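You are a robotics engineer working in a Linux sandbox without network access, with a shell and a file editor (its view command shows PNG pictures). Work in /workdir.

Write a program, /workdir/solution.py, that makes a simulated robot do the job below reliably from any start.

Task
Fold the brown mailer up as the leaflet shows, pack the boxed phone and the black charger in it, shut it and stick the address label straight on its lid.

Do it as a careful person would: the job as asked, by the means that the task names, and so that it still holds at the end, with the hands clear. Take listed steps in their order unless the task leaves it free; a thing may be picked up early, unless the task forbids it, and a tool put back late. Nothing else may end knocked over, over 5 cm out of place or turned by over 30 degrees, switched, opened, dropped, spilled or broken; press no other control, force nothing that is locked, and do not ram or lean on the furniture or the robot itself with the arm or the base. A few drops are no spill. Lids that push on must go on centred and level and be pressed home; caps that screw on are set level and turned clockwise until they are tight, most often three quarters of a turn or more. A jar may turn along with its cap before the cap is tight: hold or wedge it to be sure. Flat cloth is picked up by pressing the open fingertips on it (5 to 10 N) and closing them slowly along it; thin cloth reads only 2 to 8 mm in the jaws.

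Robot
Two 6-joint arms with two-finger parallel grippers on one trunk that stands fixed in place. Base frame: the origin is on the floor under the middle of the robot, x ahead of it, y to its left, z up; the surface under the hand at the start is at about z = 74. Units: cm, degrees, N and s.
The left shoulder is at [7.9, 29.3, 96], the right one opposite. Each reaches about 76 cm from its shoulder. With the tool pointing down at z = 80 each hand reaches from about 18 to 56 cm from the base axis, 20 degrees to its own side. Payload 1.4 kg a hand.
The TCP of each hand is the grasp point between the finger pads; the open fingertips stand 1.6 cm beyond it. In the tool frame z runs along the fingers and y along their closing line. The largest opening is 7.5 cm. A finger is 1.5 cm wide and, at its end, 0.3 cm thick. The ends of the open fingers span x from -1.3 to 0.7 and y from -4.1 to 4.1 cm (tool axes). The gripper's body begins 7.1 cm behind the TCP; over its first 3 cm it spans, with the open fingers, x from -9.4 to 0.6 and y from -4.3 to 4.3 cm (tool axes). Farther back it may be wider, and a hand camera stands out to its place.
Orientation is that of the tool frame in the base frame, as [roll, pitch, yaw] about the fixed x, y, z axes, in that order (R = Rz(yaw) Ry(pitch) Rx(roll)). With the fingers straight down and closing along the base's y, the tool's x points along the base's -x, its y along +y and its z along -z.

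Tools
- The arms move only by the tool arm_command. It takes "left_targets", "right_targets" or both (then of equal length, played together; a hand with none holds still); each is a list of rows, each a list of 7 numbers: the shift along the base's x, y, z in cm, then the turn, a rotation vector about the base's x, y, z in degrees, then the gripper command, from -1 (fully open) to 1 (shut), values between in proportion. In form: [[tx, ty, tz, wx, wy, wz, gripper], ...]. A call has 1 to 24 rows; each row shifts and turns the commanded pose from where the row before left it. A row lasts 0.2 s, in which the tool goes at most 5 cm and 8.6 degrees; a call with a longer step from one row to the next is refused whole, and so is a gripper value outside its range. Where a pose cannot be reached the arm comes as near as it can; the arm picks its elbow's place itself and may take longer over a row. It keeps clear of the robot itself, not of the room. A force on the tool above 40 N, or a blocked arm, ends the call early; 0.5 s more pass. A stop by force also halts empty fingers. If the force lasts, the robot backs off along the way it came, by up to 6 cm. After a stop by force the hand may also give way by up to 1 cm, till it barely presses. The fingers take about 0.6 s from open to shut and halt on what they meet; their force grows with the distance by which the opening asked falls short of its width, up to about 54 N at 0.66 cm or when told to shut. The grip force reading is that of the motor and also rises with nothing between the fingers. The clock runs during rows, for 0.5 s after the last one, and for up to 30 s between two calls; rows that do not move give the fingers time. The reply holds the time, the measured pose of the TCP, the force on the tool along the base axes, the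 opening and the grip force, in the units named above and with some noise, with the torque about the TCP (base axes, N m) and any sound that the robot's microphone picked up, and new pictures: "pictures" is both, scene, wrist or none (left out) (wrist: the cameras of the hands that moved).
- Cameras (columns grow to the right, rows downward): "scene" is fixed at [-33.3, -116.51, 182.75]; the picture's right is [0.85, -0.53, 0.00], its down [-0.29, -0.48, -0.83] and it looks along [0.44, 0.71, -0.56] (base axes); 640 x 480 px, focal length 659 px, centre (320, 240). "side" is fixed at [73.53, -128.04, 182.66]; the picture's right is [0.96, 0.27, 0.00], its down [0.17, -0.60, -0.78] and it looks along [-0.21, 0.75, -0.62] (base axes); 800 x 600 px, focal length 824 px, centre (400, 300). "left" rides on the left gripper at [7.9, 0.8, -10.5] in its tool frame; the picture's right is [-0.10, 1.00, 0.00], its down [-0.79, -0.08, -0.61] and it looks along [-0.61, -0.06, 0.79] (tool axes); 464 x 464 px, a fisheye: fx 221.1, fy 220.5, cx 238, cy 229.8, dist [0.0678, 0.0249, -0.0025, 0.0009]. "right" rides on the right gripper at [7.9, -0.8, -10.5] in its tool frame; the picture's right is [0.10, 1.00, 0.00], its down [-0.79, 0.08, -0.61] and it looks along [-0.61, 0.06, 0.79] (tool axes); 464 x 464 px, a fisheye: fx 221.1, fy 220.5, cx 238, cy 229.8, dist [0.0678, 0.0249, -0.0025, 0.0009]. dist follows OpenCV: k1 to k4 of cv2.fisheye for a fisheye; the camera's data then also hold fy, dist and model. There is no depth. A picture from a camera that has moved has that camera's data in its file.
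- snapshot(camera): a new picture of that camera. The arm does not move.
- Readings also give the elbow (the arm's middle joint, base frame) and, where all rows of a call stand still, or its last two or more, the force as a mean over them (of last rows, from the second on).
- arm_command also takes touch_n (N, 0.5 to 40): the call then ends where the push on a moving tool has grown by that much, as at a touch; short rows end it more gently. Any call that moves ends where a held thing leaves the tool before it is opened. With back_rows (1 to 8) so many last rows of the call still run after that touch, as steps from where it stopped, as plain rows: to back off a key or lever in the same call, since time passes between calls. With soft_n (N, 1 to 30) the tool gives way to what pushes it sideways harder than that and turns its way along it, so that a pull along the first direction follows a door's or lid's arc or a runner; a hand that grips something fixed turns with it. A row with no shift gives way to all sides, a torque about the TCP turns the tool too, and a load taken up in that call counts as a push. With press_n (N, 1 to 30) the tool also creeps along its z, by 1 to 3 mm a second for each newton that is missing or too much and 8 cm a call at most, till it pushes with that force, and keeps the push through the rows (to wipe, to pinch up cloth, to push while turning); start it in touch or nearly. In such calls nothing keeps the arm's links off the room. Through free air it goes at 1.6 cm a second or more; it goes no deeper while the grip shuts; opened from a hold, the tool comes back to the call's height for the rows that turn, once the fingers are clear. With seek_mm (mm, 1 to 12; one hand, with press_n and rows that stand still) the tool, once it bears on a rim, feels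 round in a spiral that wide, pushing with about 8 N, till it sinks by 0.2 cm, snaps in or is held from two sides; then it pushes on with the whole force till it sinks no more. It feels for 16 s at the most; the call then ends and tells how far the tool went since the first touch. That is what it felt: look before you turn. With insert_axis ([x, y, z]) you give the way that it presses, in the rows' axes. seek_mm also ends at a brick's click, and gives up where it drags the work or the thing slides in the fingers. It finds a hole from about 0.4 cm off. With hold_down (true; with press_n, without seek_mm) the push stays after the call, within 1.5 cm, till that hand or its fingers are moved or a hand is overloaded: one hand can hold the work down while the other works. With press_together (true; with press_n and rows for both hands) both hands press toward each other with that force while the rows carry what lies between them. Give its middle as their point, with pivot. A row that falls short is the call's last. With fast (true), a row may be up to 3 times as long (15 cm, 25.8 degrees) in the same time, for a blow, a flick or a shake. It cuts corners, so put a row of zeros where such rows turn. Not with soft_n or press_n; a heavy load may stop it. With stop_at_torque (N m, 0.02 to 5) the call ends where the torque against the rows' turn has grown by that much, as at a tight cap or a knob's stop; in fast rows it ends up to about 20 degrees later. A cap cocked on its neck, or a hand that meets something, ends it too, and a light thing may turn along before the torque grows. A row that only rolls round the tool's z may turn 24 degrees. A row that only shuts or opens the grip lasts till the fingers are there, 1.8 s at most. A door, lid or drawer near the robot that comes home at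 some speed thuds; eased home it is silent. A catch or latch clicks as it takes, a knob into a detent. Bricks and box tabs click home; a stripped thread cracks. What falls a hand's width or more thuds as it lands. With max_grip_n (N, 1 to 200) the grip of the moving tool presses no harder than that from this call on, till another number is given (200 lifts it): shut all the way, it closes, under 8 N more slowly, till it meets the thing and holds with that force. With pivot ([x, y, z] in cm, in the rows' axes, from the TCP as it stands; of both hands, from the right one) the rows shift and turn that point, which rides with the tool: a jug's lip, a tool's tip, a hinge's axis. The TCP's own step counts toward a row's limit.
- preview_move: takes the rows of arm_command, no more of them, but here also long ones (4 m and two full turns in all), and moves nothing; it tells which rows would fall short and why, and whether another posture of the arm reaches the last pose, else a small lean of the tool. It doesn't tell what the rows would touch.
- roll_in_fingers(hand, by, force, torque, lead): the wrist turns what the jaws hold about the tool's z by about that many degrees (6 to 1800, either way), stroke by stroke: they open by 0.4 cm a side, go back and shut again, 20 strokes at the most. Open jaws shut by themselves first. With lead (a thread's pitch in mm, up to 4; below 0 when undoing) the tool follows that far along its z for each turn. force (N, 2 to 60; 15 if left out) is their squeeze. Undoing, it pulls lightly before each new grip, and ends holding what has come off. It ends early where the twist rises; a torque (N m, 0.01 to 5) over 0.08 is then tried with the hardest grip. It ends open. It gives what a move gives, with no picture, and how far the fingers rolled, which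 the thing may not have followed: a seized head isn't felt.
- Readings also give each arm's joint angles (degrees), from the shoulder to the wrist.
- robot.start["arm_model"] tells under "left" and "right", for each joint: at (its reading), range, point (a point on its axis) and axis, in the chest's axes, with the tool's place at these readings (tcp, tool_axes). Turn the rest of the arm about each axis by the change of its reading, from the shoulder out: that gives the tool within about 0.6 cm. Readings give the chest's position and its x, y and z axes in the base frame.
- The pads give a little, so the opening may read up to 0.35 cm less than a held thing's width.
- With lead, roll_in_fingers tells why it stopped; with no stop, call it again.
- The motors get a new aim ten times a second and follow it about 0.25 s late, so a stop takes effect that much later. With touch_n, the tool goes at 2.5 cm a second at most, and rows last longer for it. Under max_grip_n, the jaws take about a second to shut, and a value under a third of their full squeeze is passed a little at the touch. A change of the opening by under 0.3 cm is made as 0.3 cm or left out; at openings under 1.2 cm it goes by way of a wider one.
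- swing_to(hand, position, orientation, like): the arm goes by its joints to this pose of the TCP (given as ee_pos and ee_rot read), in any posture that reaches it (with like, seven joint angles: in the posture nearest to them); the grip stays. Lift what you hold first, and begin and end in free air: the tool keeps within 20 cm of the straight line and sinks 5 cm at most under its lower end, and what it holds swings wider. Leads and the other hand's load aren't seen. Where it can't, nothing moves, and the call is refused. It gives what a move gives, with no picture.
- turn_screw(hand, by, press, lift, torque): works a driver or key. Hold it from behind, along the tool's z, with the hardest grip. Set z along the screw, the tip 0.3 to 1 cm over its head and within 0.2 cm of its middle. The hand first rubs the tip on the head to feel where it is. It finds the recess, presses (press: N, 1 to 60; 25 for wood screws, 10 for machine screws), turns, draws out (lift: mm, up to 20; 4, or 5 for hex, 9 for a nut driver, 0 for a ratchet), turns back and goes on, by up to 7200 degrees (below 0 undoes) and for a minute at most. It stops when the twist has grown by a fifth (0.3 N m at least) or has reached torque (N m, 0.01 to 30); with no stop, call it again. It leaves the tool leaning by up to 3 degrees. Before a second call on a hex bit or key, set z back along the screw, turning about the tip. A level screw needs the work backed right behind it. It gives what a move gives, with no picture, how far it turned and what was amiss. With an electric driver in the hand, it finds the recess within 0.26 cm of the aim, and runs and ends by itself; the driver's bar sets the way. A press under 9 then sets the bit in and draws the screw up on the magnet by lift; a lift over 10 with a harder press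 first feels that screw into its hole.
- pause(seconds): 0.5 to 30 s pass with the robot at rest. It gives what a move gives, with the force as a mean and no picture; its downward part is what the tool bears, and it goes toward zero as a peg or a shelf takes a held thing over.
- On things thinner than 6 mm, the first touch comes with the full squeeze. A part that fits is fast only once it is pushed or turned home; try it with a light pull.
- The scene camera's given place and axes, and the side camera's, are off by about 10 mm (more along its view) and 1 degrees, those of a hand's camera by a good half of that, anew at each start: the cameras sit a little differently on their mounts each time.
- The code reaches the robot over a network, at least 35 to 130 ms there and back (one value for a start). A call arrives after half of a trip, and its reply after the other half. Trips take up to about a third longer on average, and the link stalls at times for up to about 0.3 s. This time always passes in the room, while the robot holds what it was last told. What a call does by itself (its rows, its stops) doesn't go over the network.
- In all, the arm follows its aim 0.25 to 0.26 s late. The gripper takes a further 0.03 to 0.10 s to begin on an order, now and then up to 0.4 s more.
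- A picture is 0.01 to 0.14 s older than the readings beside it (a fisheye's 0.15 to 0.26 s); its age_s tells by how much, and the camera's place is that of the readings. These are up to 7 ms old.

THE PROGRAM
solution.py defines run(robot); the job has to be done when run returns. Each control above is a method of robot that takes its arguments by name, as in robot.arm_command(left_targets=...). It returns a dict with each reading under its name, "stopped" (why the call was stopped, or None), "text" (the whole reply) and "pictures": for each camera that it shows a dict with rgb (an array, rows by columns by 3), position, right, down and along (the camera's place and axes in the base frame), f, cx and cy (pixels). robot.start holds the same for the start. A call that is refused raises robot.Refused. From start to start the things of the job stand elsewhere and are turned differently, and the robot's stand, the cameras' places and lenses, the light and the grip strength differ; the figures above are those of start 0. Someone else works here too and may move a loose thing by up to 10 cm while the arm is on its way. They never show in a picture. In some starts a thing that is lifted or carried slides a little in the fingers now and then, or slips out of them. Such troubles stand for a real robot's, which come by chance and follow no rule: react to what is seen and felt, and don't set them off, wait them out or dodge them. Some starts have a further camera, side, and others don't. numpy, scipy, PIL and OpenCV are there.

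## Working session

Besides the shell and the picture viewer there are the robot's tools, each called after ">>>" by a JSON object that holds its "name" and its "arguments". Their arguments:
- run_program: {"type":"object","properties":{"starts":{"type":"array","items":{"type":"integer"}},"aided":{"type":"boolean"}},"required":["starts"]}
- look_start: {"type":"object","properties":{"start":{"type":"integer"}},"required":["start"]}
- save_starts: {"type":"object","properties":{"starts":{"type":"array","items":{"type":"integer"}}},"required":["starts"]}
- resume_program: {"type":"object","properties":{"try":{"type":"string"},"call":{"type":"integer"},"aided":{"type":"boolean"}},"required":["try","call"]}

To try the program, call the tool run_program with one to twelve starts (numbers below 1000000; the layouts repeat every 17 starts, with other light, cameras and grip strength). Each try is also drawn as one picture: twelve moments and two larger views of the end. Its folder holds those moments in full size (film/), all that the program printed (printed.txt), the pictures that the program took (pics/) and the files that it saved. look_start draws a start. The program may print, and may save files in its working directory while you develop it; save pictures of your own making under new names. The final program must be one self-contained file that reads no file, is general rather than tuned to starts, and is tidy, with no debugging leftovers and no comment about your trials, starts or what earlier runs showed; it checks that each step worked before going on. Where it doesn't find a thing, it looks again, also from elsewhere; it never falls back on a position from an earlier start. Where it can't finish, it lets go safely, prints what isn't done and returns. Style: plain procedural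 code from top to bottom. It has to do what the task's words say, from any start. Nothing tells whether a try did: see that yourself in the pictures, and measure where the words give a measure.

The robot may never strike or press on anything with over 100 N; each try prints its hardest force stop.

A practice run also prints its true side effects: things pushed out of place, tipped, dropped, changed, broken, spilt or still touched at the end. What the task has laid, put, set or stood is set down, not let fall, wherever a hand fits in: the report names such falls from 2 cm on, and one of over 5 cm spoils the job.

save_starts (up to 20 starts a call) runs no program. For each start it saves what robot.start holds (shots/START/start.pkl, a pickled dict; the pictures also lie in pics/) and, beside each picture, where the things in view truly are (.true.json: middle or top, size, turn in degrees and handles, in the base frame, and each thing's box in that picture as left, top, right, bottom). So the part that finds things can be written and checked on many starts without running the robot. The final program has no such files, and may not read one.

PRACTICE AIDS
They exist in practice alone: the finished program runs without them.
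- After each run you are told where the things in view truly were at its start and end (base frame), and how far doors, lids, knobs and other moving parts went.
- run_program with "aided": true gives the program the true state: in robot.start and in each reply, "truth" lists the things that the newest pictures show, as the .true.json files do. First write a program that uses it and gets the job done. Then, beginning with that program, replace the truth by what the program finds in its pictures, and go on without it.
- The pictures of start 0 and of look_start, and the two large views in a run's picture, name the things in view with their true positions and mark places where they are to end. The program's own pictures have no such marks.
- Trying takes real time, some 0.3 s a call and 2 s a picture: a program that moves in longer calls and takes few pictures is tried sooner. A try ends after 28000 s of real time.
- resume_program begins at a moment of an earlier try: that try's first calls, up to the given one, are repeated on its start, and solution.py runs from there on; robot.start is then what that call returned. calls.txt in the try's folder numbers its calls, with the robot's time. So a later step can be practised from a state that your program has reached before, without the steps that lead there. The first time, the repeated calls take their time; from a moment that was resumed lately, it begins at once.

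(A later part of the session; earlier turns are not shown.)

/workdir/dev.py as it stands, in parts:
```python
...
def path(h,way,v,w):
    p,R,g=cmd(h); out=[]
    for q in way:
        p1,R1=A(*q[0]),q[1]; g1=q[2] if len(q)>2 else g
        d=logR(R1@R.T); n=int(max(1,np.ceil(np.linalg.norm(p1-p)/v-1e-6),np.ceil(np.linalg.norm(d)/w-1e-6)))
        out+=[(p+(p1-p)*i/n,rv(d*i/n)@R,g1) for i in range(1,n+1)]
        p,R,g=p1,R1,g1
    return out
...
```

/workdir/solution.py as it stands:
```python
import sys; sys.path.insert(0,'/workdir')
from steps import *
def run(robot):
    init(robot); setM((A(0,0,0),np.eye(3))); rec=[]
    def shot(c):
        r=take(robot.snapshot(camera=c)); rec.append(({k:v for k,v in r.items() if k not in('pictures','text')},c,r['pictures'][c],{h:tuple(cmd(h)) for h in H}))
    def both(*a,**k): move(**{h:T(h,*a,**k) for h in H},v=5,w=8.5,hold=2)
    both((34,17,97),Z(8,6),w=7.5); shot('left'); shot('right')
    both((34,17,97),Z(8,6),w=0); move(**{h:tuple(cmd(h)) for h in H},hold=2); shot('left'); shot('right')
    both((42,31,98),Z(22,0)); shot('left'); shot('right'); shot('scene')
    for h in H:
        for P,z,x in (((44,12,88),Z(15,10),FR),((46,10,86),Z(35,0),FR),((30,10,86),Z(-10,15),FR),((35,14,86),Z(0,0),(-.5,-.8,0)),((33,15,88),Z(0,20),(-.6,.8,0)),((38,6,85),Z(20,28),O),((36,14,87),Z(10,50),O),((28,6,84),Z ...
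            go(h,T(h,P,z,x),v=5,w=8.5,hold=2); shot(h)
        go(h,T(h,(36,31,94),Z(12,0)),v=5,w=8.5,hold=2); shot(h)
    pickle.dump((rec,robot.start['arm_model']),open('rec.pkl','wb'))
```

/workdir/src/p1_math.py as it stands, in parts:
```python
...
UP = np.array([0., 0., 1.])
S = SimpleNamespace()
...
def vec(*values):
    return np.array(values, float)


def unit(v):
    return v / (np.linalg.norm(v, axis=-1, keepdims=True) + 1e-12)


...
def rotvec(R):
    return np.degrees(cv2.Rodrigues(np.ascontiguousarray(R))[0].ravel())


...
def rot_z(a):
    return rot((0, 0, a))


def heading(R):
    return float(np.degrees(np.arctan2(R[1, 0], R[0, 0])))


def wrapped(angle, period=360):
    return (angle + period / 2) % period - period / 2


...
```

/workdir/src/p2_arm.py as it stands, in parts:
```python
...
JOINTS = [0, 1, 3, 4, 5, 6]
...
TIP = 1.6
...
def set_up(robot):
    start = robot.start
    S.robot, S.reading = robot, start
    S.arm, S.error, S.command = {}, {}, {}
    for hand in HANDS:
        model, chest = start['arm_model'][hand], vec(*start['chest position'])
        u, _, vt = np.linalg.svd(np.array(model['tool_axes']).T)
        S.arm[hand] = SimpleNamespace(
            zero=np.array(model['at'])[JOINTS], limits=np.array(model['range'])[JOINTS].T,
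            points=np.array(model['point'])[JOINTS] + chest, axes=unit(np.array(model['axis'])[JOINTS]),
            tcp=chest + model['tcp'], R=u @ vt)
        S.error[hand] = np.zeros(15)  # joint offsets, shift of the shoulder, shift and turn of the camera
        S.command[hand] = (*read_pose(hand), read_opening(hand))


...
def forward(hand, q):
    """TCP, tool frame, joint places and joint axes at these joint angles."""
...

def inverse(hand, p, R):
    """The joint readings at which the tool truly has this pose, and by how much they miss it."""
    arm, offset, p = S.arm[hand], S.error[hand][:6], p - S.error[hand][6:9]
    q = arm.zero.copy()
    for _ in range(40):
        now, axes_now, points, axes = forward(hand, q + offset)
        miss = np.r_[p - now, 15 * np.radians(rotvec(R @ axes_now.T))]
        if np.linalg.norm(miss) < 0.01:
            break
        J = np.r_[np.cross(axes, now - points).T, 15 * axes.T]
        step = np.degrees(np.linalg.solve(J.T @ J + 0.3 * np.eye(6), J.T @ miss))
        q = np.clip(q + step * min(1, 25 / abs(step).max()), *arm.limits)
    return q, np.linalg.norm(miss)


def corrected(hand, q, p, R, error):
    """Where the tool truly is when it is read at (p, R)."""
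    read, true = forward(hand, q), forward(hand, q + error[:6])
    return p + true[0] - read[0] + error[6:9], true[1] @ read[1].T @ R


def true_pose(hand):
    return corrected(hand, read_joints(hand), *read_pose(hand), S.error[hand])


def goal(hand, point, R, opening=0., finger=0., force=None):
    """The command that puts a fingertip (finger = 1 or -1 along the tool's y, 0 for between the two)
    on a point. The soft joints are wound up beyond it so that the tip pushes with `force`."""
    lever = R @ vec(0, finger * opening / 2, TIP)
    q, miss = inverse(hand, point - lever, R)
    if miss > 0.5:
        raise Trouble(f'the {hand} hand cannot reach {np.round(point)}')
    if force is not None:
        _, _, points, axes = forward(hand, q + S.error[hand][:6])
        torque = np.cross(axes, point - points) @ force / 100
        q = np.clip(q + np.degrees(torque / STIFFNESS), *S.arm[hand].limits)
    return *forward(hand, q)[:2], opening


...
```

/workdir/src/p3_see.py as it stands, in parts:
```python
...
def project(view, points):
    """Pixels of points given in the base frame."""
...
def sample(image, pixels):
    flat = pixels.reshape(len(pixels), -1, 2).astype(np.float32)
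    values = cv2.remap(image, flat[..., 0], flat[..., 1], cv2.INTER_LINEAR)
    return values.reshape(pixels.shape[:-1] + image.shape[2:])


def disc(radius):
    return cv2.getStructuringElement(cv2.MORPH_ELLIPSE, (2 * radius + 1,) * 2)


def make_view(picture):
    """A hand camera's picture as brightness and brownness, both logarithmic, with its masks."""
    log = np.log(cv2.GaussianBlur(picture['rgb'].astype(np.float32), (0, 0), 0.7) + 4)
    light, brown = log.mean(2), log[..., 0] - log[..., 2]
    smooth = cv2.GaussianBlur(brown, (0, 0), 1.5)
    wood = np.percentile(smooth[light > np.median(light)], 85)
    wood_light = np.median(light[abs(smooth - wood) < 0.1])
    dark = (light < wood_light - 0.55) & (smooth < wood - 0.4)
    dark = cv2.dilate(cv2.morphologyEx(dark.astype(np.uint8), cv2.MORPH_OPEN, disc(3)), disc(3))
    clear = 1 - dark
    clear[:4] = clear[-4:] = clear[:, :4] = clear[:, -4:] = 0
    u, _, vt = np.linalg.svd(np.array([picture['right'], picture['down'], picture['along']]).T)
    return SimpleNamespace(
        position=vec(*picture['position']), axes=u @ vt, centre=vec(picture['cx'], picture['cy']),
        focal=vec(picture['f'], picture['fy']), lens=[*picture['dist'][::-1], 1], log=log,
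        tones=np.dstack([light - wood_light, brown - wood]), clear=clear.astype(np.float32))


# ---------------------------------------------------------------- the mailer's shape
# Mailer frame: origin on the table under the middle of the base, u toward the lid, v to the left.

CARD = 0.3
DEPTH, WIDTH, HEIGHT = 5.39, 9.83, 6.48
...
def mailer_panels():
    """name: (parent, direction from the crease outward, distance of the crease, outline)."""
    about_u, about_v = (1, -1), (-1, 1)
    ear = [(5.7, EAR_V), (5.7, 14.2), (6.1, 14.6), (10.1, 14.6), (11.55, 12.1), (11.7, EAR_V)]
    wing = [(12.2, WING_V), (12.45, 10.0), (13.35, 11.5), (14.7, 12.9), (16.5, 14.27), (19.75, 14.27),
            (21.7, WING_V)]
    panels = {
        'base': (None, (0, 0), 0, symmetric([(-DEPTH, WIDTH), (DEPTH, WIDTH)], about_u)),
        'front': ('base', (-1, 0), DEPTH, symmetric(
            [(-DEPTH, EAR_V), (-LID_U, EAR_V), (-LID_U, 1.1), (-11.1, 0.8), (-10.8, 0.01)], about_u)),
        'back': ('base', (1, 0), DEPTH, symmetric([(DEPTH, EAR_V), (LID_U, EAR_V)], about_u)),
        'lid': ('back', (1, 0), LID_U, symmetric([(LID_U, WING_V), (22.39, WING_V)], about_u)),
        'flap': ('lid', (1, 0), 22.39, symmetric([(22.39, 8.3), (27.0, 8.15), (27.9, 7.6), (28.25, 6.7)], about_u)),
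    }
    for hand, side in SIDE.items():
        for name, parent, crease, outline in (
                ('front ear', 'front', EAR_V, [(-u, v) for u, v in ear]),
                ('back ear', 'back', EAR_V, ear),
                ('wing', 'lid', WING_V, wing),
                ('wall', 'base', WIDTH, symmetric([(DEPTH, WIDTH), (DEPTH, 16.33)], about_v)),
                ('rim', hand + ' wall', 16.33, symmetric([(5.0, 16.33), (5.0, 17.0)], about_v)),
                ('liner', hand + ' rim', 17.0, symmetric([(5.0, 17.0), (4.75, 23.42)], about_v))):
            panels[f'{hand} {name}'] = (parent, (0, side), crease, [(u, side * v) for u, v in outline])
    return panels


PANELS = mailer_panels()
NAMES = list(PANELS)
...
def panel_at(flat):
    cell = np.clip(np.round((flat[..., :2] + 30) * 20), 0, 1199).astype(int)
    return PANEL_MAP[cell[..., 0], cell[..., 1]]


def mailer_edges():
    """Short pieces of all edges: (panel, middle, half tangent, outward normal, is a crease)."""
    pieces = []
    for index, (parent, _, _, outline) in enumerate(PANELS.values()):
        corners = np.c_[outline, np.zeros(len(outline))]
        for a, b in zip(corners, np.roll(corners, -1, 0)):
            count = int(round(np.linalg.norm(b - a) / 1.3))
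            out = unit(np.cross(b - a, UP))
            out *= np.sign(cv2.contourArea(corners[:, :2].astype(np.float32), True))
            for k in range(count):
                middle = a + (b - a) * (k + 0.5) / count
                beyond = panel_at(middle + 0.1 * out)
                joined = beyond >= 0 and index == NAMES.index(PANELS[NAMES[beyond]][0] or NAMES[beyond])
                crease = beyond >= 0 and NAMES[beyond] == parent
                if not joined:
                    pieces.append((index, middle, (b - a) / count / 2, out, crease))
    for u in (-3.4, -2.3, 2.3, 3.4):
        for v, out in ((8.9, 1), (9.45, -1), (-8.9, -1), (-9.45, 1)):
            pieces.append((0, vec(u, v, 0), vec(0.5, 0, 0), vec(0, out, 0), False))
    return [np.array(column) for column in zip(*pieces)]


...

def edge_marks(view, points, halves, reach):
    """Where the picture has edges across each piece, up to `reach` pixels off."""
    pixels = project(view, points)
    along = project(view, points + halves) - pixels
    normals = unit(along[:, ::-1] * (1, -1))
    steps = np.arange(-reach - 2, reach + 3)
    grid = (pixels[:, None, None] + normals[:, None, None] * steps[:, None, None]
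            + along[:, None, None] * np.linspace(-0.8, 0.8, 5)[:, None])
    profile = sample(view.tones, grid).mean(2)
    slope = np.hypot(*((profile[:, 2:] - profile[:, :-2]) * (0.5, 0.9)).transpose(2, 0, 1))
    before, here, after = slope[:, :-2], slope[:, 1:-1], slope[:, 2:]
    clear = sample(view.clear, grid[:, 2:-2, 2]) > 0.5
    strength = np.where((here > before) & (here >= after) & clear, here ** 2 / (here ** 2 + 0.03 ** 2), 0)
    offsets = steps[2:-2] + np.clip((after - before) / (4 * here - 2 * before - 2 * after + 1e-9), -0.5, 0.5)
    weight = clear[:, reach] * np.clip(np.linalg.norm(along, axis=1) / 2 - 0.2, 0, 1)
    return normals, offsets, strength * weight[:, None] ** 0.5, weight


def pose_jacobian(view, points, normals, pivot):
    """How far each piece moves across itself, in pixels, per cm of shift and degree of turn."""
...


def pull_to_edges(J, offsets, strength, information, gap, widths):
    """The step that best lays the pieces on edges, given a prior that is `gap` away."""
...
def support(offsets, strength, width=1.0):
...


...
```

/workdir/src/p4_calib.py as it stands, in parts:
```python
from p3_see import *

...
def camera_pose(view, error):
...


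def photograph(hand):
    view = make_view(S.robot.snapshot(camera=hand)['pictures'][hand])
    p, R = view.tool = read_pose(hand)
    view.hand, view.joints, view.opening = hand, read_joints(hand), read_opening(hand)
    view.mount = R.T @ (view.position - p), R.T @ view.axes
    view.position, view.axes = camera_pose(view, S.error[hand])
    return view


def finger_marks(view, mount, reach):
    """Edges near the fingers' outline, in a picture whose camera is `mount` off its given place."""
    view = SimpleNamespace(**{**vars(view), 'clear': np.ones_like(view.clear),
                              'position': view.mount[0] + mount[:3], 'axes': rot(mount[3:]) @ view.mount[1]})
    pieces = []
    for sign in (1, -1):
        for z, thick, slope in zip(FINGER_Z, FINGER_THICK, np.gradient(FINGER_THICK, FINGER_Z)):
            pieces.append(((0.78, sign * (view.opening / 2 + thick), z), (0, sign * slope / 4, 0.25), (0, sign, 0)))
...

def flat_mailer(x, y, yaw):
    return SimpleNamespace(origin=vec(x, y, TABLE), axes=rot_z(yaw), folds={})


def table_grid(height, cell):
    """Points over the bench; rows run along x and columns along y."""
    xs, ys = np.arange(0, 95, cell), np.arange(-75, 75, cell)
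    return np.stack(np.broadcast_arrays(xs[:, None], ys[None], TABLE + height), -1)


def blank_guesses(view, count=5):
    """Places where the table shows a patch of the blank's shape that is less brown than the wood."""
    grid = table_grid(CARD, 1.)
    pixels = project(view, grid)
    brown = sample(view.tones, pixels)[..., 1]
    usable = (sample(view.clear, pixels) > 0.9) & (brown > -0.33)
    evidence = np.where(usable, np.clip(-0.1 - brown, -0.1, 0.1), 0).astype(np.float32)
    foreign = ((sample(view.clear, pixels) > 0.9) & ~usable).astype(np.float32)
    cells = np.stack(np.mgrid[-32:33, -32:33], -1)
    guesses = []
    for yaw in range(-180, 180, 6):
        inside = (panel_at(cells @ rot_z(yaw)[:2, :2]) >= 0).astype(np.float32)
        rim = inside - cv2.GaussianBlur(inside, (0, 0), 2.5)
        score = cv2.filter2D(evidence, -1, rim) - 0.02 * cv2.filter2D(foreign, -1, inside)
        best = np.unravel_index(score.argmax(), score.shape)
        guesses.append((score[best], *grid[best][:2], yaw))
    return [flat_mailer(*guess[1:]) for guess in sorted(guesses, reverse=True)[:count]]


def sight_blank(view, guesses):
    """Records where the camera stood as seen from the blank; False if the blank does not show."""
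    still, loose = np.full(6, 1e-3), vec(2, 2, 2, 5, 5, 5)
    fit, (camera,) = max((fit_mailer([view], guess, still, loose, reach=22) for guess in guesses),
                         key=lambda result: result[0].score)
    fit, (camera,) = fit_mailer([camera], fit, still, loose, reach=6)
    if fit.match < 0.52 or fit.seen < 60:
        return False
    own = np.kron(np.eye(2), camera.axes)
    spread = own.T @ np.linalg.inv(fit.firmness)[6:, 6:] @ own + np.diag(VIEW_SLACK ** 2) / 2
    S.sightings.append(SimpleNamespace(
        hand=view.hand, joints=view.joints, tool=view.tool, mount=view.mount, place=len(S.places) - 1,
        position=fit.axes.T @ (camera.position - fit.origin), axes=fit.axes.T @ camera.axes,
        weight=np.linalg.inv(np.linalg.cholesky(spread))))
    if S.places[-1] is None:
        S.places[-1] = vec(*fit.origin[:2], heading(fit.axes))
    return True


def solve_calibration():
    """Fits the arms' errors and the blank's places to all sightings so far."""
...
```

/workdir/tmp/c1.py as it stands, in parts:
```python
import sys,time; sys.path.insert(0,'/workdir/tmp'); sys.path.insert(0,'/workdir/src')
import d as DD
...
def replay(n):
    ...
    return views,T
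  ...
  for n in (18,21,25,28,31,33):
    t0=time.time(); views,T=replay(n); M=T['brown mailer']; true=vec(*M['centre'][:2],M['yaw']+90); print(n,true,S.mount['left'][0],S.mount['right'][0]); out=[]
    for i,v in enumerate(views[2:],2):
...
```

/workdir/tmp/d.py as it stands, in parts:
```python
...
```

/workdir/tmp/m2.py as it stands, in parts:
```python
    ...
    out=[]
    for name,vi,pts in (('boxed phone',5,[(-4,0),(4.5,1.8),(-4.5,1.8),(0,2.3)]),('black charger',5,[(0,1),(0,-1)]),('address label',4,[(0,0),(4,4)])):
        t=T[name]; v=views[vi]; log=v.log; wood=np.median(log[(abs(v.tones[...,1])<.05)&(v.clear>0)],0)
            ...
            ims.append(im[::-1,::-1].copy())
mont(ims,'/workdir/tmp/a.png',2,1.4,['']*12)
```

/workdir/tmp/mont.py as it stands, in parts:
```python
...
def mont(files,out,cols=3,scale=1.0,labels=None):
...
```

```bash
cd /workdir
python - <<'E'
import re
p='/workdir/src/p2_arm.py'; s=open(p).read()
a=s.index('def inverse'); b=s.index('def corrected')
s=s[:a]+'''def inverse(hand, point, R, lever):
    """The joint readings that truly put the end of a lever in the tool's frame on a point. Where the
    joints cannot give the frame R as well, the tool leans. Also returns the misses in cm and degrees."""
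    arm, offset, point = S.arm[hand], S.error[hand][:6], point - S.error[hand][6:9]
    q = arm.zero.copy()
    for weight in [15] * 20 + [3] * 20:
        tcp, frame, points, axes = forward(hand, q + offset)
        end, twist = tcp + frame @ lever, rotvec(R @ frame.T)
        miss = np.r_[point - end, weight * np.radians(twist)]
        if np.linalg.norm(miss) < 0.01:
            break
        J = np.r_[np.cross(axes, end - points).T, weight * axes.T]
        J[:, np.where(J.T @ miss > 0, q >= arm.limits[1], q <= arm.limits[0])] = 0
        step = np.degrees(np.linalg.solve(J.T @ J + 0.3 * np.eye(6), J.T @ miss))
        q = np.clip(q + step * 25 / max(25, abs(step).max()), *arm.limits)
    return q, np.linalg.norm(miss[:3]), np.linalg.norm(twist)


'''+s[b:]
s=s.replace('''    lever = R @ vec(0, finger * opening / 2, TIP)
    q, miss = inverse(hand, point - lever, R)
    if miss > 0.5:''','''    q, miss, lean = inverse(hand, point, R, vec(0, finger * opening / 2, TIP))
    if miss > 0.5 or lean > 15:''')
s=s.replace("limits=np.array(model['range'])[JOINTS].T,","limits=(np.array(model['range'])[JOINTS] + (1, -1)).T,")
s=s.replace("S.robot, S.reading = robot, start","S.robot, S.reading, S.heard = robot, start, ''")
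open(p,'w').write(s)

p='/workdir/src/p3_see.py'; s=open(p).read()
a=s.index('def make_view'); b=s.index("# ---------------------------------------------------------------- the mailer's shape")
s=s[:a]+'''def ramp(x, low, high):
    return np.clip((x - low) / (high - low), 0, 1)


def make_view(picture):
    """A hand camera's picture as brightness, brownness and greenness against the bench's wood, all
    logarithmic. `open` is where the hand itself is not; `clear` leaves out other dark things too."""
    log = np.log(cv2.GaussianBlur(picture['rgb'].astype(np.float32), (0, 0), 0.7) + 4)
    tones = np.dstack([log.mean(2), log[..., 0] - log[..., 2], log[..., 1] - log[..., 2]])
    smooth = cv2.GaussianBlur(tones[..., 1], (0, 0), 1.5)
    wood = np.percentile(smooth[tones[..., 0] > np.median(tones[..., 0])], 85)
    tones -= np.median(tones[abs(smooth - wood) < 0.1], 0)
    dark = (tones[..., 0] < -0.55) & (smooth < wood - 0.4)
    dark = cv2.dilate(cv2.morphologyEx(dark.astype(np.uint8), cv2.MORPH_OPEN, disc(3)), disc(3))
    inside = np.zeros_like(dark)
    cv2.circle(inside, (round(picture['cx']), round(picture['cy'])), round(1.22 * picture['f']), 1, -1)
    inside[:4] = inside[-4:] = inside[:, :4] = inside[:, -4:] = 0
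    u, _, vt = np.linalg.svd(np.array([picture['right'], picture['down'], picture['along']]).T)
    return SimpleNamespace(
        position=vec(*picture['position']), axes=u @ vt, centre=vec(picture['cx'], picture['cy']),
        focal=vec(picture['f'], picture['fy']), lens=[*picture['dist'][::-1], 1], tones=tones,
        open=inside.astype(np.float32), clear=(inside & 1 - dark).astype(np.float32))


'''+s[b:]
s=s.replace("# Mailer frame: origin on the table under the middle of the base, u toward the lid, v to the left.",
"""# Mailer frame: origin on the table under the middle of the base, u toward the lid, v to the left.
# The base and the back wall both hinge on the crease between them, which stays on the table.""")
s=s.replace("'base': (None, (0, 0), 0,","'base': (None, (-1, 0), -DEPTH,").replace("'back': ('base', (1, 0)","'back': (None, (1, 0)")
a=s.index('def mailer_edges'); b=s.index("    for u in (-3.4, -2.3")
s=s[:a]+'''def mailer_edges():
    """Short pieces of all edges: (panel, middle, half tangent, outward normal, is a crease)."""
    def on_crease(index, point):
        _, out, crease, _ = PANELS[NAMES[index]]
        return index >= 0 and abs(point[:2] @ out - crease) < 0.01

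    pieces = []
    for index, (_, _, _, outline) in enumerate(PANELS.values()):
        corners = np.c_[outline, np.zeros(len(outline))]
        for a, b in zip(corners, np.roll(corners, -1, 0)):
            count = int(round(np.linalg.norm(b - a) / 1.3))
            out = unit(np.cross(b - a, UP)) * np.sign(cv2.contourArea(corners[:, :2].astype(np.float32), True))
            for k in range(count):
                middle = a + (b - a) * (k + 0.5) / count
                if on_crease(index, middle) or not on_crease(panel_at(middle + 0.1 * out), middle):
                    pieces.append((index, middle, (b - a) / count / 2, out, on_crease(index, middle)))
'''+s[b:]
s=s.replace('''def edge_marks(view, points, halves, reach):
    """Where the picture has edges across each piece, up to `reach` pixels off."""''','''def edge_marks(view, points, halves, reach, patch=None):
    """Where the picture has edges across each piece, up to `reach` pixels off. Given the image of
    a patch, only where that ends, to the left of the pieces."""''')
s=s.replace('''    profile = sample(view.tones, grid).mean(2)
    slope = np.hypot(*((profile[:, 2:] - profile[:, :-2]) * (0.5, 0.9)).transpose(2, 0, 1))
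''','''    profile = sample(view.tones if patch is None else patch, grid).mean(2)
    fall = profile[:, :-2] - profile[:, 2:]
    slope = np.hypot(0.5 * fall[..., 0], 0.9 * fall[..., 1]) if patch is None else np.maximum(0.15 * fall, 0)
''')
s=s.replace("clear = sample(view.clear, grid[:, 2:-2, 2]) > 0.5","clear = sample(view.clear if patch is None else view.open, grid[:, 2:-2, 2]) > 0.5")
open(p,'w').write(s)

p='/workdir/src/p4_calib.py'; s=open(p).read()
s=s.replace('''    view.position, view.axes = camera_pose(view, S.error[hand])
    return view
''','''    view.position, view.axes = camera_pose(view, S.error[hand])
    y, z = np.mgrid[-7:7:0.08, -17:1.8:0.08]
    finger = (abs(y) - view.opening / 2 > -0.25 + 0.1 * np.minimum(z, 0)) & (abs(y) - view.opening / 2 < 0.75 - 0.35 * z)
    own = np.where(z > -5.2, finger, abs(y) < max(4.8, 2.7 + view.opening / 2))
    p, R = true_pose(hand)
    pixels = project(view, p + np.c_[np.full(own.sum(), 0.78), y[own], z[own]] @ R.T)
    covered = np.zeros_like(view.open)
    covered[tuple(np.clip(pixels[:, ::-1].round().astype(int), 0, np.array(covered.shape) - 1).T)] = 1
    view.open *= 1 - cv2.dilate(covered, disc(2))
    return view
''')
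open(p,'w').write(s)
E
grep -n "\.log\b" src/*.py
```

```text
src/p3_see.py:41:    log = np.log(cv2.GaussianBlur(picture['rgb'].astype(np.float32), (0, 0), 0.7) + 4)
```

```bash
cd /workdir; python - <<'E'
p='/workdir/src/p4_calib.py'; s=open(p).read()
a=s.index('def flat_mailer'); b=s.index('def sight_blank')
s=s[:a]+s[b:]
s=s.replace("flat_mailer(","lying(").replace("from p3_see import *","from p3b_find import *")
open(p,'w').write(s)
E
cat > src/p3b_find.py <<'E'
from p3_see import *


# ---------------------------------------------------------------- finding things

SIZE = {'phone': vec(13.2, 5.8, 1.7), 'charger': vec(5.0, 3.8, 2.1), 'label': vec(9.2, 9.6, 0)}
FEEDER_TOP = 7.5
LEVEL = vec(1, 1, 1e-3, 1e-3, 1e-3, 1)  # times a slack: what a thing that lies flat is free to do


def lying(x, y, yaw, height=0.):
    return SimpleNamespace(origin=vec(x, y, TABLE + height), axes=rot_z(yaw), folds={})


def table_grid(height, cell):
    """Points over the bench; rows run along x and columns along y."""
    xs, ys = np.arange(0, 100, cell), np.arange(-75, 75, cell)
    return np.stack(np.broadcast_arrays(xs[:, None], ys[None], TABLE + height), -1)


def from_above(view, image, height, cell):
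    return sample((image * view.open).astype(np.float32), project(view, table_grid(height, cell)))


def patches(view):
    """How much each pixel looks like anything but wood, card or the blue mat; like white; like black."""
    light, brown, green = view.tones.transpose(2, 0, 1)
    mat = ramp(green, -0.42, -0.5) * ramp(brown, -0.9, -1.1)
    foreign = ramp(brown, -0.17, -0.33) * (1 - mat)
    white = ramp(light - 1.5 * brown, 0.45, 0.8) * ramp(light, -0.45, -0.3) * (1 - mat)
    return foreign, white, foreign * ramp(light, -0.15, -0.35)


def likely_places(view, images, stencils, height, cell, count):
    """The best places (score, x, y, yaw) for stencils laid over images that are seen from above."""
    grid, maps = table_grid(height, cell), [from_above(view, image, height, cell) for image in images]
    cells = np.stack(np.mgrid[-32:33, -32:33], -1) * cell
    places = []
    for yaw in range(-180, 180, 6):
        score = sum(cv2.filter2D(layer, -1, stencil.astype(np.float32), borderType=cv2.BORDER_CONSTANT)
                    for layer, stencil in zip(maps, stencils(cells @ rot_z(yaw)[:2, :2])))
        best = np.unravel_index(score.argmax(), score.shape)
        places.append((score[best], *grid[best][:2], yaw))
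    return sorted(places, reverse=True)[:count]


def blank_guesses(view):
    """Places where the table shows a patch of the blank's shape that is less brown than the wood."""
    def stencils(cells):
        inside = (panel_at(cells) >= 0).astype(np.float32)
        return inside - cv2.GaussianBlur(inside, (0, 0), 2.5), -0.02 * inside

    brown = view.tones[..., 1]
    images = np.clip(-0.1 - brown, -0.1, 0.1) * (brown > -0.33) * view.clear, (brown < -0.33) * view.clear
    return [lying(*place[1:]) for place in likely_places(view, images, stencils, CARD, 1., 5)]


def box_corners(size):
    return np.array([(x, y, z) for x in (-0.5, 0.5) for y in (-0.5, 0.5) for z in (0, 1)]) * size


def fit_outline(view, patch, corners, thing, slack, widths=(6, 3, 1.5, 1.5)):
    """Lays the outline of a convex thing on that of a patch in the picture."""
    origin, axes, total = thing.origin, thing.axes, np.zeros(6)
    for width in widths:
        points = origin + corners @ axes.T
        hull = points[cv2.convexHull(project(view, points).astype(np.float32), returnPoints=False).ravel()]
        edges = np.roll(hull, -1, 0) - hull
        points = (hull[:, None] + edges[:, None] * np.linspace(0.15, 0.85, 6)[:, None]).reshape(-1, 3)
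        normals, offsets, strength, weight = edge_marks(
            view, points, np.repeat(edges / 14, 6, 0), int(2.2 * width + 1.5), patch)
        step, _ = pull_to_edges(pose_jacobian(view, points, normals, origin), offsets, strength,
                                np.diag(slack ** -2.), -total, np.geomspace(width, 1.5, 5))
        origin, axes, total = origin + step[:3], rot(step[3:]) @ axes, total + step
    return SimpleNamespace(origin=origin, axes=axes, seen=weight.mean(),
                           match=weight @ support(offsets, strength, 2) / (weight.sum() + 1e-9))


def find(name, view):
    """The phone, the charger or the label on its feeder, with a score that is about 1 for a good sight."""
    size, (foreign, white, black) = SIZE[name], patches(view)

    def stencils(cells):
        outside = (abs(cells) - size[:2] / 2).max(-1)
        inside, around = outside < 0, (outside > 1 + size[2] / 2) & (outside < 3 + size[2] / 2)
        behind = (abs(cells[..., 0] - 7) < 2) & (abs(cells[..., 1]) < 5)
        return inside / inside.sum(), -1.5 * around / around.sum(), 0.5 * (behind / behind.sum() - inside / inside.sum())

    images = {'phone': (white, foreign), 'charger': (black, 1 - ramp(view.tones[..., 1], -0.33, -0.17)),
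              'label': (white, white, black)}[name]
    foot = FEEDER_TOP if name == 'label' else 0
    (score, *place), = likely_places(view, images, stencils, foot + size[2] * 0.7, 0.5, 1)
    thing = fit_outline(view, white if name == 'label' else foreign, box_corners(size), lying(*place, foot),
                        LEVEL * vec(2, 2, 1, 1, 1, 15))
    thing.score = min(score / 0.7, 1) * thing.match * min(thing.seen / 0.7, 1)
    return thing
E
cat > tmp/m3.py <<'E'
import sys; sys.path.insert(0,'/workdir/tmp')
from c1 import *
from mont import mont
ims=[]
for n in (18,21,25,28,31,33):
    views,T=replay(n)
    for i,v in enumerate(views[2:],2):
        if v is None: continue
        v.position,v.axes=camera_pose(v,S.error[v.hand])
        if sight_blank(v,blank_guesses(v) if i<6 else [S.mailer]): solve_calibration()
    for v in views:
        if v is not None: v.position,v.axes=camera_pose(v,S.error[v.hand])
    M=T['brown mailer']; print(n,len(S.sightings),'blank',S.places[0]-vec(*M['centre'][:2],M['yaw']+90)); t0=time.time()
    for name,tn,vis,off in (('phone','boxed phone',(3,5,24,4),0),('charger','black charger',(3,5,24,4),0),('label','address label',(2,4,15,5),90)):
        t=T[tn]; out=[]
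        for i in vis:
            f=find(name,views[i]); out.append(f"{f.score:.2f}/{f.match:.2f}"+str(np.r_[f.origin[:2]-t['centre'][:2],wrapped(heading(f.axes)-t['yaw']-off,180 if not off else 360)].round(1)))
        print('  ',name,*out)
    print(time.time()-t0)
    if n in(25,33):
      for i in (4,5):
        v=views[i]; ims.append((np.dstack(patches(v))*v.open[...,None]*200+55*v.open[...,None]).astype(np.uint8)[::-1,::-1].copy())
mont(ims,'/workdir/tmp/a.png',4,0.8,['']*12)
E
python tmp/m3.py
```

```text
18 21 blank [-0.72  0.36  0.79]
   phone 0.39/0.69[-0.5  1.1  1.3] 0.58/0.90[-0.2  0.7  1.3] 0.09/0.33[ 9.3 54.2 66.7] 0.50/0.80[-0.5  0.9  1.6]
   charger 0.18/0.34[1.1 0.8 5. ] 0.05/0.27[  8.7  58.  -18. ] 0.19/0.35[0.7 0.1 2.4] 0.10/0.28[15.1 70.  53.8]
   label 0.73/0.84[ -1.7   0.7 179.5] 0.86/0.86[-1.5  1.  91.9] 0.02/0.04[ 39.  -64.9 166.8] 0.19/0.24[  13.9 -100.4   -0.3]
7.95715856552124
21 18 blank [-1.03  0.03  0.66]
   phone 0.26/0.51[12.3 21.6 28.6] 0.79/0.90[-0.8 -0.3  0. ] 0.76/0.89[-1.  -0.3  0.3] 0.47/0.68[-0.9  0.6 -2.5]
   charger 0.55/0.67[-0.4 -0.   0.7] 0.38/0.44[-0.   0.2  2.7] 0.32/0.37[-0.4  0.3  0.5] 0.10/0.31[21.  66.  16.7]
   label 0.86/0.86[-1.3  0.   0.3] 0.92/0.92[-1.3  0.3  0. ] 0.85/0.85[-1.4  0.4  0.1] 0.22/0.26[  10.7 -108.7   34.2]
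8.493775129318237
25 20 blank [ 0.67 -0.75 -1.07]
   phone 0.82/0.91[ 0.4 -0.9 -0.4] 0.87/0.92[ 0.4 -1.   0.3] 0.79/0.91[ 0.2 -1.   0.2] 0.04/0.25[ 20.3 -15.6  -6.9]
   charger 0.31/0.42[-0.  -1.3  0.9] 0.57/0.62[-0.2 -0.7  0.6] 0.64/0.64[-0.1 -0.7 -1.4] 0.03/0.23[37.9 63.3 57.7]
   label 0.83/0.83[ 0.9 -0.7 -0.9] 0.23/0.54[ 1.2 -0.7 -0.9] 0.06/0.14[ 27.4 -89.   71.4] 0.31/0.39[ -13.5  -67.3 -103. ]
9.753710746765137
28 21 blank [ 0.05 -0.76 -0.64]
   phone 0.22/0.73[11.3 34.6 59.9] 0.71/0.87[-0.5 -1.5 -1.3] 0.21/0.68[ 11.6 -33.7  56.4] 0.35/0.62[-0.3 -1.3 -3.9]
   charger 0.18/0.35[-0.1 -0.7 12.7] 0.18/0.30[-0.3 -1.  21.3] 0.16/0.29[-0.3 -0.9 20.6] 0.09/0.23[-1.   1.1 22.5]
   label 0.83/0.83[ 0.5 -1.  -0.8] 0.90/0.90[ 0.4 -0.8 -1. ] 0.85/0.85[ 0.1 -0.8 -0.8] 0.25/0.25[  2.4 -63.7 -44. ]
9.634336471557617
31 21 blank [-0.21 -0.05 -0.11]
   phone 0.24/0.74[ 15.5 -27.9  42.9] 0.74/0.87[-0.5 -0.6 -0.1] 0.72/0.88[-0.6 -0.7 -0.3] 0.46/0.73[-0.2  0.1 -0.8]
   charger 0.04/0.29[-0.1 62.4 70.7] 0.29/0.39[-0.5 -0.1 11.2] 0.23/0.36[-0.5 -0.2 10.4] 0.15/0.34[  4.   73.5 -88.5]
   label 0.63/0.95[ 0.1 -0.3 -1.6] 0.82/0.92[ 0.   0.2 -0.3] 0.85/0.85[-0.1  0.2 -0.3] 0.48/0.48[  14.2 -120.3 -172. ]
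10.323157787322998
33 20 blank [ 0.83 -0.56 -1.53]
   phone 0.78/0.86[ 0.1 -0.8 -1.2] 0.90/0.94[ 0.1 -1.1 -1. ] 0.84/0.90[-0.2 -1.2 -1.5] 0.00/0.00[ 41.5 -35.3  -3. ]
   charger 0.32/0.41[ 0.1 -0.7  7.4] 0.45/0.47[ 0.5 -1.3 -1.4] 0.42/0.48[ 0.5 -1.5 -1.6] 0.04/0.18[12.6 67.3 84.6]
   label 0.85/0.85[ 1.5 -0.2 -1.2] 0.25/0.74[ 1.3 -0.2 -1. ] 0.88/0.88[ 1.3 -0.2 -1. ] 0.19/0.24[   7.1  -71.1 -163.3]
9.13809871673584
```

View /workdir/tmp/a.png

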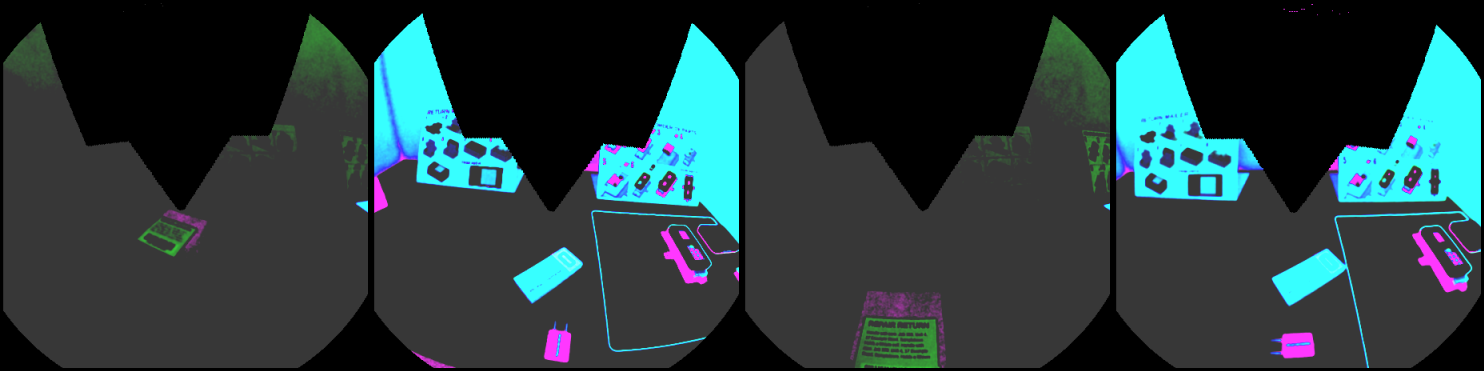

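```bash
cd /workdir; python - <<'E'
p='/workdir/src/p3_see.py'; s=open(p).read()
a=s.index('def make_view'); b=s.index("# ---------------------------------------------------------------- the mailer's shape")
s=s[:a]+'''def table_grid(height, cell):
    """Points over the bench; rows run along x and columns along y."""
    xs, ys = np.arange(0, 100, cell), np.arange(-75, 75, cell)
    return np.stack(np.broadcast_arrays(xs[:, None], ys[None], TABLE + height), -1)


def make_view(picture):
    """A hand camera's picture as brightness, brownness and greenness against the bench's wood, all
    logarithmic. `open` is where the hand itself is not; `clear` leaves out other dark things too."""
    u, _, vt = np.linalg.svd(np.array([picture['right'], picture['down'], picture['along']]).T)
    view = SimpleNamespace(
        position=vec(*picture['position']), axes=u @ vt, centre=vec(picture['cx'], picture['cy']),
        focal=vec(picture['f'], picture['fy']), lens=[*picture['dist'][::-1], 1])
    log = np.log(cv2.GaussianBlur(picture['rgb'].astype(np.float32), (0, 0), 0.7) + 4)
    tones = np.dstack([log.mean(2), log[..., 0] - log[..., 2], log[..., 1] - log[..., 2]])
    smooth = cv2.GaussianBlur(tones, (0, 0), 1.5)
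    view.open = np.zeros(log.shape[:2], np.float32)
    cv2.circle(view.open[4:-4, 4:-4], np.round(view.centre - 4).astype(int), round(1.22 * picture['f']), 1, -1)
    pixels = project(view, table_grid(0, 1.)[20:70, 35:125])
    bench = sample(smooth, pixels)[sample(view.open, pixels) > 0.9]
    bench = bench[bench[:, 0] > np.percentile(bench[:, 0], 90) - 0.7]
    wood = np.median(bench[abs(bench[:, 1] - np.percentile(bench[:, 1], 80)) < 0.08], 0)
    view.tones, smooth = tones - wood, smooth - wood
    dark = ((smooth[..., 0] < -0.55) & (smooth[..., 1] < -0.35)).astype(np.uint8)
    view.clear = view.open * (1 - cv2.dilate(cv2.morphologyEx(dark, cv2.MORPH_OPEN, disc(3)), disc(3)))
    return view


'''+s[b:]
open(p,'w').write(s)
p='/workdir/src/p3b_find.py'; s=open(p).read()
a=s.index('def table_grid'); b=s.index('def from_above'); s=s[:a]+s[b:]
open(p,'w').write(s)
p='/workdir/src/p4_calib.py'; s=open(p).read()
s=s.replace("    view.open *= 1 - cv2.dilate(covered, disc(2))\n","    view.open *= 1 - cv2.dilate(covered, disc(2))\n    view.clear *= view.open\n")
open(p,'w').write(s)
p='/workdir/tmp/m3.py'; s=open(p).read()
s=s.replace("    if n in(25,33):\n      for i in (4,5):\n        v=views[i]; ims.append((np.dstack(patches(v))*v.open[...,None]*200+55*v.open[...,None]).astype(np.uint8)[::-1,::-1].copy())\nmont(ims,'/workdir/tmp/a.png',4,0.8,['']*12)",
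"""    v=views[5]; f=find('charger',v); q=project(v,f.origin+box_corners(SIZE['charger'])@f.axes.T); c=q.mean(0).astype(int)-32; c=np.clip(c,0,400)
    im=cv2.resize(v.rgb[c[1]:c[1]+64,c[0]:c[0]+64,::-1],None,fx=4,fy=4,interpolation=cv2.INTER_CUBIC)
    for x in q: cv2.circle(im,((x-c+.5)*4).astype(int),1,(0,255,255),-1)
    ims.append(im)
mont(ims,'/workdir/tmp/a.png',6,1,['']*12)""")
open(p,'w').write(s)
E
python tmp/m3.py | cut -c1-150
```

```text
18 22 blank [-0.7   0.36  0.81]
   phone 0.38/0.67[-0.5  1.1  1.1] 0.58/0.90[-0.5  0.8  1.6] 0.09/0.32[ 9.7 54.6 65.9] 0.52/0.83[-0.5  1.1  1.5]
   charger 0.18/0.34[1.  0.8 3.7] 0.20/0.29[0.7 0.4 4.6] 0.18/0.34[0.8 0.4 3.5] 0.10/0.28[15.2 70.1 53.4]
   label 0.73/0.84[ -1.7   0.7 179.5] 0.83/0.83[-1.6  1.1 92.2] 0.02/0.04[ 39.1 -64.9 167. ] 0.45/0.55[ 13.8 -76.2 -37.2]
7.548036575317383
21 19 blank [-1.02  0.02  0.63]
   phone 0.39/0.92[-0.9 -0.1 -0.8] 0.79/0.89[-0.8 -0.3 -0.1] 0.76/0.89[-1.  -0.3  0.3] 0.57/0.83[-1.   0.7 -0.9]
   charger 0.56/0.69[-0.3 -0.   0.7] 0.40/0.46[0.  0.2 2. ] 0.31/0.37[-0.4  0.2  0.6] 0.10/0.31[21.1 66.2 16.2]
   label 0.88/0.88[-1.3  0.   0.3] 0.88/0.88[-1.2  0.3  0. ] 0.87/0.87[-1.4  0.4  0.1] 0.18/0.21[  2.4 -58.5 112.2]
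7.330902814865112
25 22 blank [ 0.71 -0.74 -1.05]
   phone 0.82/0.91[ 0.4 -0.8 -0.4] 0.88/0.94[ 0.4 -0.9  0.2] 0.79/0.91[ 0.2 -1.   0.1] 0.13/0.27[35.8 51.3 29.1]
   charger 0.31/0.42[ 0.  -1.2  0.9] 0.73/0.73[-0.3 -0.6  1.1] 0.65/0.65[-0.  -0.7 -0.8] 0.12/0.34[ 20.9  62.9 -31.8]
   label 0.80/0.80[  1.   -0.8 -90.8] 0.75/0.75[ 1.1 -0.7 -0.8] 0.01/0.02[  39.8  -71.  -121.1] 0.35/0.40[ -13.5  -67.3 -102.7]
7.779322385787964
28 22 blank [ 0.05 -0.79 -0.61]
   phone 0.22/0.74[11.2 34.7 59.8] 0.70/0.86[-0.5 -1.6 -1.1] 0.22/0.68[ 11.5 -33.9  56.5] 0.48/0.84[-0.5 -1.1 -3.8]
   charger 0.19/0.37[-0.1 -0.7  8.2] 0.22/0.36[-0.2 -0.6  1.2] 0.16/0.30[-0.4 -1.  20.5] 0.10/0.27[-1.1  0.7 20.4]
   label 0.83/0.83[ 0.5 -1.  -0.8] 0.83/0.83[ 0.4 -0.9 -0.8] 0.84/0.84[ 0.1 -0.8 -0.7] 0.23/0.23[  2.4 -63.7 -44.5]
7.5847063064575195
31 22 blank [-0.22 -0.04 -0.11]
   phone 0.25/0.74[ 15.3 -27.8  42.8] 0.74/0.87[-0.5 -0.6 -0.1] 0.72/0.88[-0.6 -0.7 -0.3] 0.53/0.83[-0.4  0.1  0.5]
   charger 0.34/0.54[-0.5 -0.1  6.1] 0.30/0.41[-0.5 -0.1  9.9] 0.24/0.37[-0.5 -0.2 10. ] 0.15/0.34[  4.1  73.6 -88.4]
   label 0.63/0.95[ 0.  -0.3 -1.6] 0.79/0.88[ 0.   0.2 -0.1] 0.86/0.86[-0.1  0.2 -0.3] 0.48/0.48[  14.2 -120.1 -172.3]
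8.127484798431396
33 22 blank [ 0.84 -0.56 -1.48]
   phone 0.77/0.85[ 0.  -0.7 -1.3] 0.85/0.89[ 0.  -1.1 -1.3] 0.81/0.87[-0.2 -1.2 -1.6] 0.19/0.47[31.7 57.7 45.7]
   charger 0.35/0.45[ 0.1 -0.7  6.6] 0.64/0.68[ 0.3 -1.5 -2.2] 0.44/0.50[ 0.4 -1.5 -0.8] 0.02/0.21[61.  65.9 85.4]
   label 0.83/0.83[ 1.5 -0.2 -1.2] 0.75/0.85[ 1.5 -0.2 -1.6] 0.81/0.81[ 1.3 -0.1 -0.9] 0.30/0.34[   8.7  -71.3 -175.6]
7.686499118804932
```

View /workdir/tmp/a.png

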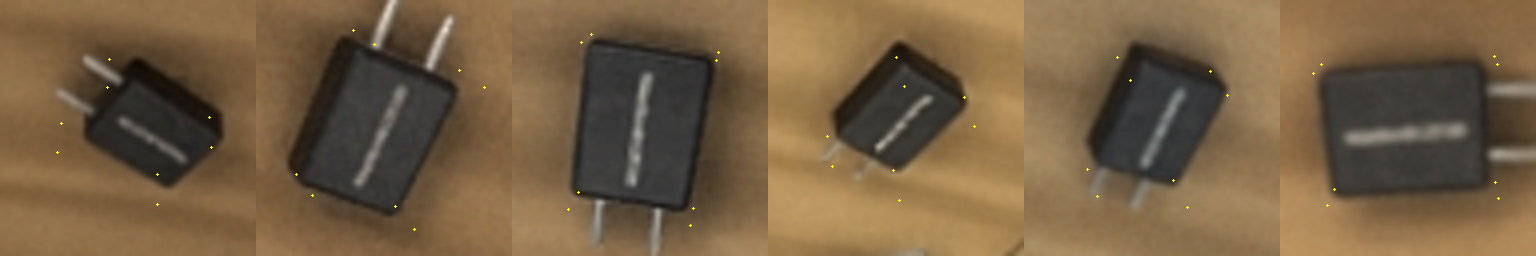

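```bash
cd /workdir; python - <<'E'
p='/workdir/src/p3b_find.py'; s=open(p).read()
s=s.replace("'charger': vec(5.0, 3.8, 2.1)","'charger': vec(4.75, 3.8, 2.1)")
s=s.replace("foreign = ramp(brown, -0.17, -0.33) * (1 - mat)","foreign = np.maximum(ramp(brown, -0.15, -0.3), ramp(light, -0.7, -0.9)) * (1 - mat)")
a=s.index('def fit_outline')
s=s[:a]+'''def fit_outline(view, patch, corners, thing, slack, widths=(6, 3, 2, 1.5)):
    """Lays the outline of a convex thing on that of a patch, which may be a little too fat or thin."""
    origin, axes, total = thing.origin, thing.axes, np.zeros(7)
    for width in widths:
        points = origin + corners @ axes.T
        hull = points[cv2.convexHull(project(view, points).astype(np.float32), returnPoints=False).ravel()]
        edges = np.roll(hull, -1, 0) - hull
        points = (hull[:, None] + edges[:, None] * np.linspace(0.15, 0.85, 6)[:, None]).reshape(-1, 3)
        normals, offsets, strength, weight = edge_marks(
            view, points, np.repeat(edges / 14, 6, 0), int(2.2 * width + 2.5), patch)
        J, offsets = np.c_[pose_jacobian(view, points, normals, origin), np.ones(len(points))], offsets - total[6]
        step, _ = pull_to_edges(J, offsets, strength, np.diag(np.r_[slack, 1] ** -2.), -total, [width] * 5)
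        origin, axes, total = origin + step[:3], rot(step[3:6]) @ axes, total + step
    return SimpleNamespace(origin=origin, axes=axes, seen=weight.mean(),
                           match=weight @ support(offsets, strength, 1.5) / (weight.sum() + 1e-9))


def find(name, view):
    """The phone, the charger or the label on its feeder, with a score that is near 1 for a good sight.
    The label's x axis points away from the robot, to the end that sticks on the feeder."""
    size, (foreign, white, black) = SIZE[name], patches(view)

    def stencils(cells):
        outside = (abs(cells) - size[:2] / 2).max(-1) - size[2] / 2
        inside, around = outside < -size[2] / 2, (outside > 0.7) & (outside < 2.7)
        return inside / inside.sum(), around / around.sum()

    images = {'phone': (white, -foreign), 'charger': (black, -1.5 * ramp(view.tones[..., 1], -0.15, -0.3)),
              'label': (white, np.minimum(black, 0.7) - 2 * white - 0.3)}[name]
    foot = FEEDER_TOP if name == 'label' else 0
    (score, x, y, yaw), = likely_places(view, images, stencils, foot + size[2] * 0.7, 0.5, range(-90, 90, 6))[:1]
    thing = lying(x, y, wrapped(yaw, 90 if name == 'label' else 180), foot)
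    thing = fit_outline(view, white if name == 'label' else foreign, box_corners(size), thing,
                        LEVEL * vec(2, 2, 1, 1, 1, 15))
    thing.score = min(score / 0.7, 1) * thing.match * min(thing.seen / 0.6, 1)
    return thing
'''
s=s.replace("def likely_places(view, images, stencils, height, cell, count):","def likely_places(view, images, stencils, height, cell, yaws):").replace("for yaw in range(-180, 180, 6):","for yaw in yaws:").replace("return sorted(places, reverse=True)[:count]","return sorted(places, reverse=True)").replace("stencils, CARD, 1., 5)]","stencils, CARD, 1., range(-180, 180, 6))[:5]]")
open(p,'w').write(s)
E
python tmp/m3.py | cut -c1-150 | grep -v "^[0-9]*\.[0-9]*$"
```

```text
18 22 blank [-0.7   0.36  0.81]
   phone 0.56/0.69[-0.5  1.1  1.3] 0.67/0.89[-0.5  0.8  1.2] 0.11/0.28[ 9.7 54.7 66.1] 0.62/0.84[-0.6  1.1  1.5]
   charger 0.10/0.17[  0.7   1.1 -89.6] 0.51/0.67[-0.   1.1  2.8] 0.41/0.63[-0.   1.1  3. ] 0.05/0.38[ 0.1  1.8 29.9]
   label 0.74/0.77[-1.7  0.6  0.5] 0.84/0.84[-1.5  0.8  0.7] 0.15/0.32[  2.5 -43.1  -8.8] 0.10/0.23[  3.7 -56.7   8.3]
21 19 blank [-1.02  0.02  0.63]
   phone 0.33/0.48[12.1 21.6 28.7] 0.89/0.89[-0.8 -0.3  0.1] 0.88/0.88[-1.  -0.3  0.4] 0.67/0.84[-1.1  0.8 -0.7]
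   charger 0.69/0.75[ 0.  -0.   0.1] 0.77/0.77[ 0.1 -0.3 -0.3] 0.75/0.77[-0.1 -0.3  0.6] 0.11/0.30[21.2 66.2 16.3]
   label 0.92/0.92[-1.2  0.   0.3] 0.92/0.92[-1.2  0.3  0. ] 0.92/0.92[-1.4  0.4  0.1] 0.07/0.47[ 48.4 -76.9 -38.1]
25 22 blank [ 0.71 -0.74 -1.05]
   phone 0.90/0.90[ 0.4 -0.8 -0.4] 0.93/0.93[ 0.4 -0.9  0.2] 0.90/0.90[ 0.2 -1.  -0.2] 0.15/0.24[35.8 51.4 27.9]
   charger 0.62/0.73[-0.4 -0.4  0.3] 0.84/0.84[-0.4 -0.6  0.2] 0.81/0.81[-0.6 -0.6 -0.6] 0.13/0.31[ 20.6  63.2 -32.5]
   label 0.90/0.90[ 1.  -0.7 -0.8] 0.87/0.87[ 1.2 -0.7 -0.8] 0.53/0.87[ 1.  -0.1 -0.1] 0.08/0.19[-11.3 -66.4  30.3]
28 22 blank [ 0.05 -0.79 -0.61]
   phone 0.27/0.67[11.  34.9 59.5] 0.82/0.86[-0.5 -1.6 -1.3] 0.26/0.67[ 11.5 -33.8  56.4] 0.56/0.84[-0.5 -1.  -3.7]
   charger 0.33/0.55[-1.2 -0.5  2.6] 0.47/0.66[-1.3 -1.1  0.8] 0.38/0.57[-1.6 -1.1  1.4] 0.21/0.49[-1.5  0.1 16.7]
   label 0.88/0.88[ 0.5 -1.  -0.7] 0.91/0.91[ 0.5 -0.8 -0.8] 0.89/0.89[ 0.2 -0.8 -0.7] 0.11/0.22[  2.4 -63.2 -32.4]
31 22 blank [-0.22 -0.04 -0.11]
   phone 0.28/0.71[ 15.2 -27.7  42.8] 0.86/0.87[-0.5 -0.6 -0.4] 0.84/0.87[-0.6 -0.7 -0.4] 0.62/0.83[-0.4  0.1  0.6]
   charger 0.43/0.61[-1.2 -0.1  3.3] 0.57/0.68[-1.2 -0.3 -3. ] 0.49/0.65[-1.3 -0.4  3.3] 0.15/0.31[  4.1  73.8 -88.4]
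   label 0.53/0.89[ 0.1 -0.3 -2.7] 0.88/0.88[-0.   0.2 -0.5] 0.91/0.91[-0.1  0.2 -0.3] 0.29/0.47[  14.1 -120.2    5.6]
33 22 blank [ 0.84 -0.56 -1.48]
   phone 0.83/0.83[ 0.  -0.7 -1.2] 0.89/0.89[ 0.  -1.1 -1.3] 0.87/0.87[-0.2 -1.2 -1.5] 0.23/0.44[31.7 57.6 45. ]
   charger 0.57/0.65[ 0.3 -1.1  0.5] 0.74/0.74[ 0.3 -1.5 -1.7] 0.64/0.64[ 0.1 -1.6 -0.8] 0.01/0.18[60.6 65.7 86. ]
   label 0.90/0.90[ 1.5 -0.1 -1.1] 0.86/0.86[ 1.4 -0.2 -1.1] 0.89/0.89[ 1.4 -0.1 -0.9] 0.15/0.40[  6.7 -70.8  36.7]
```

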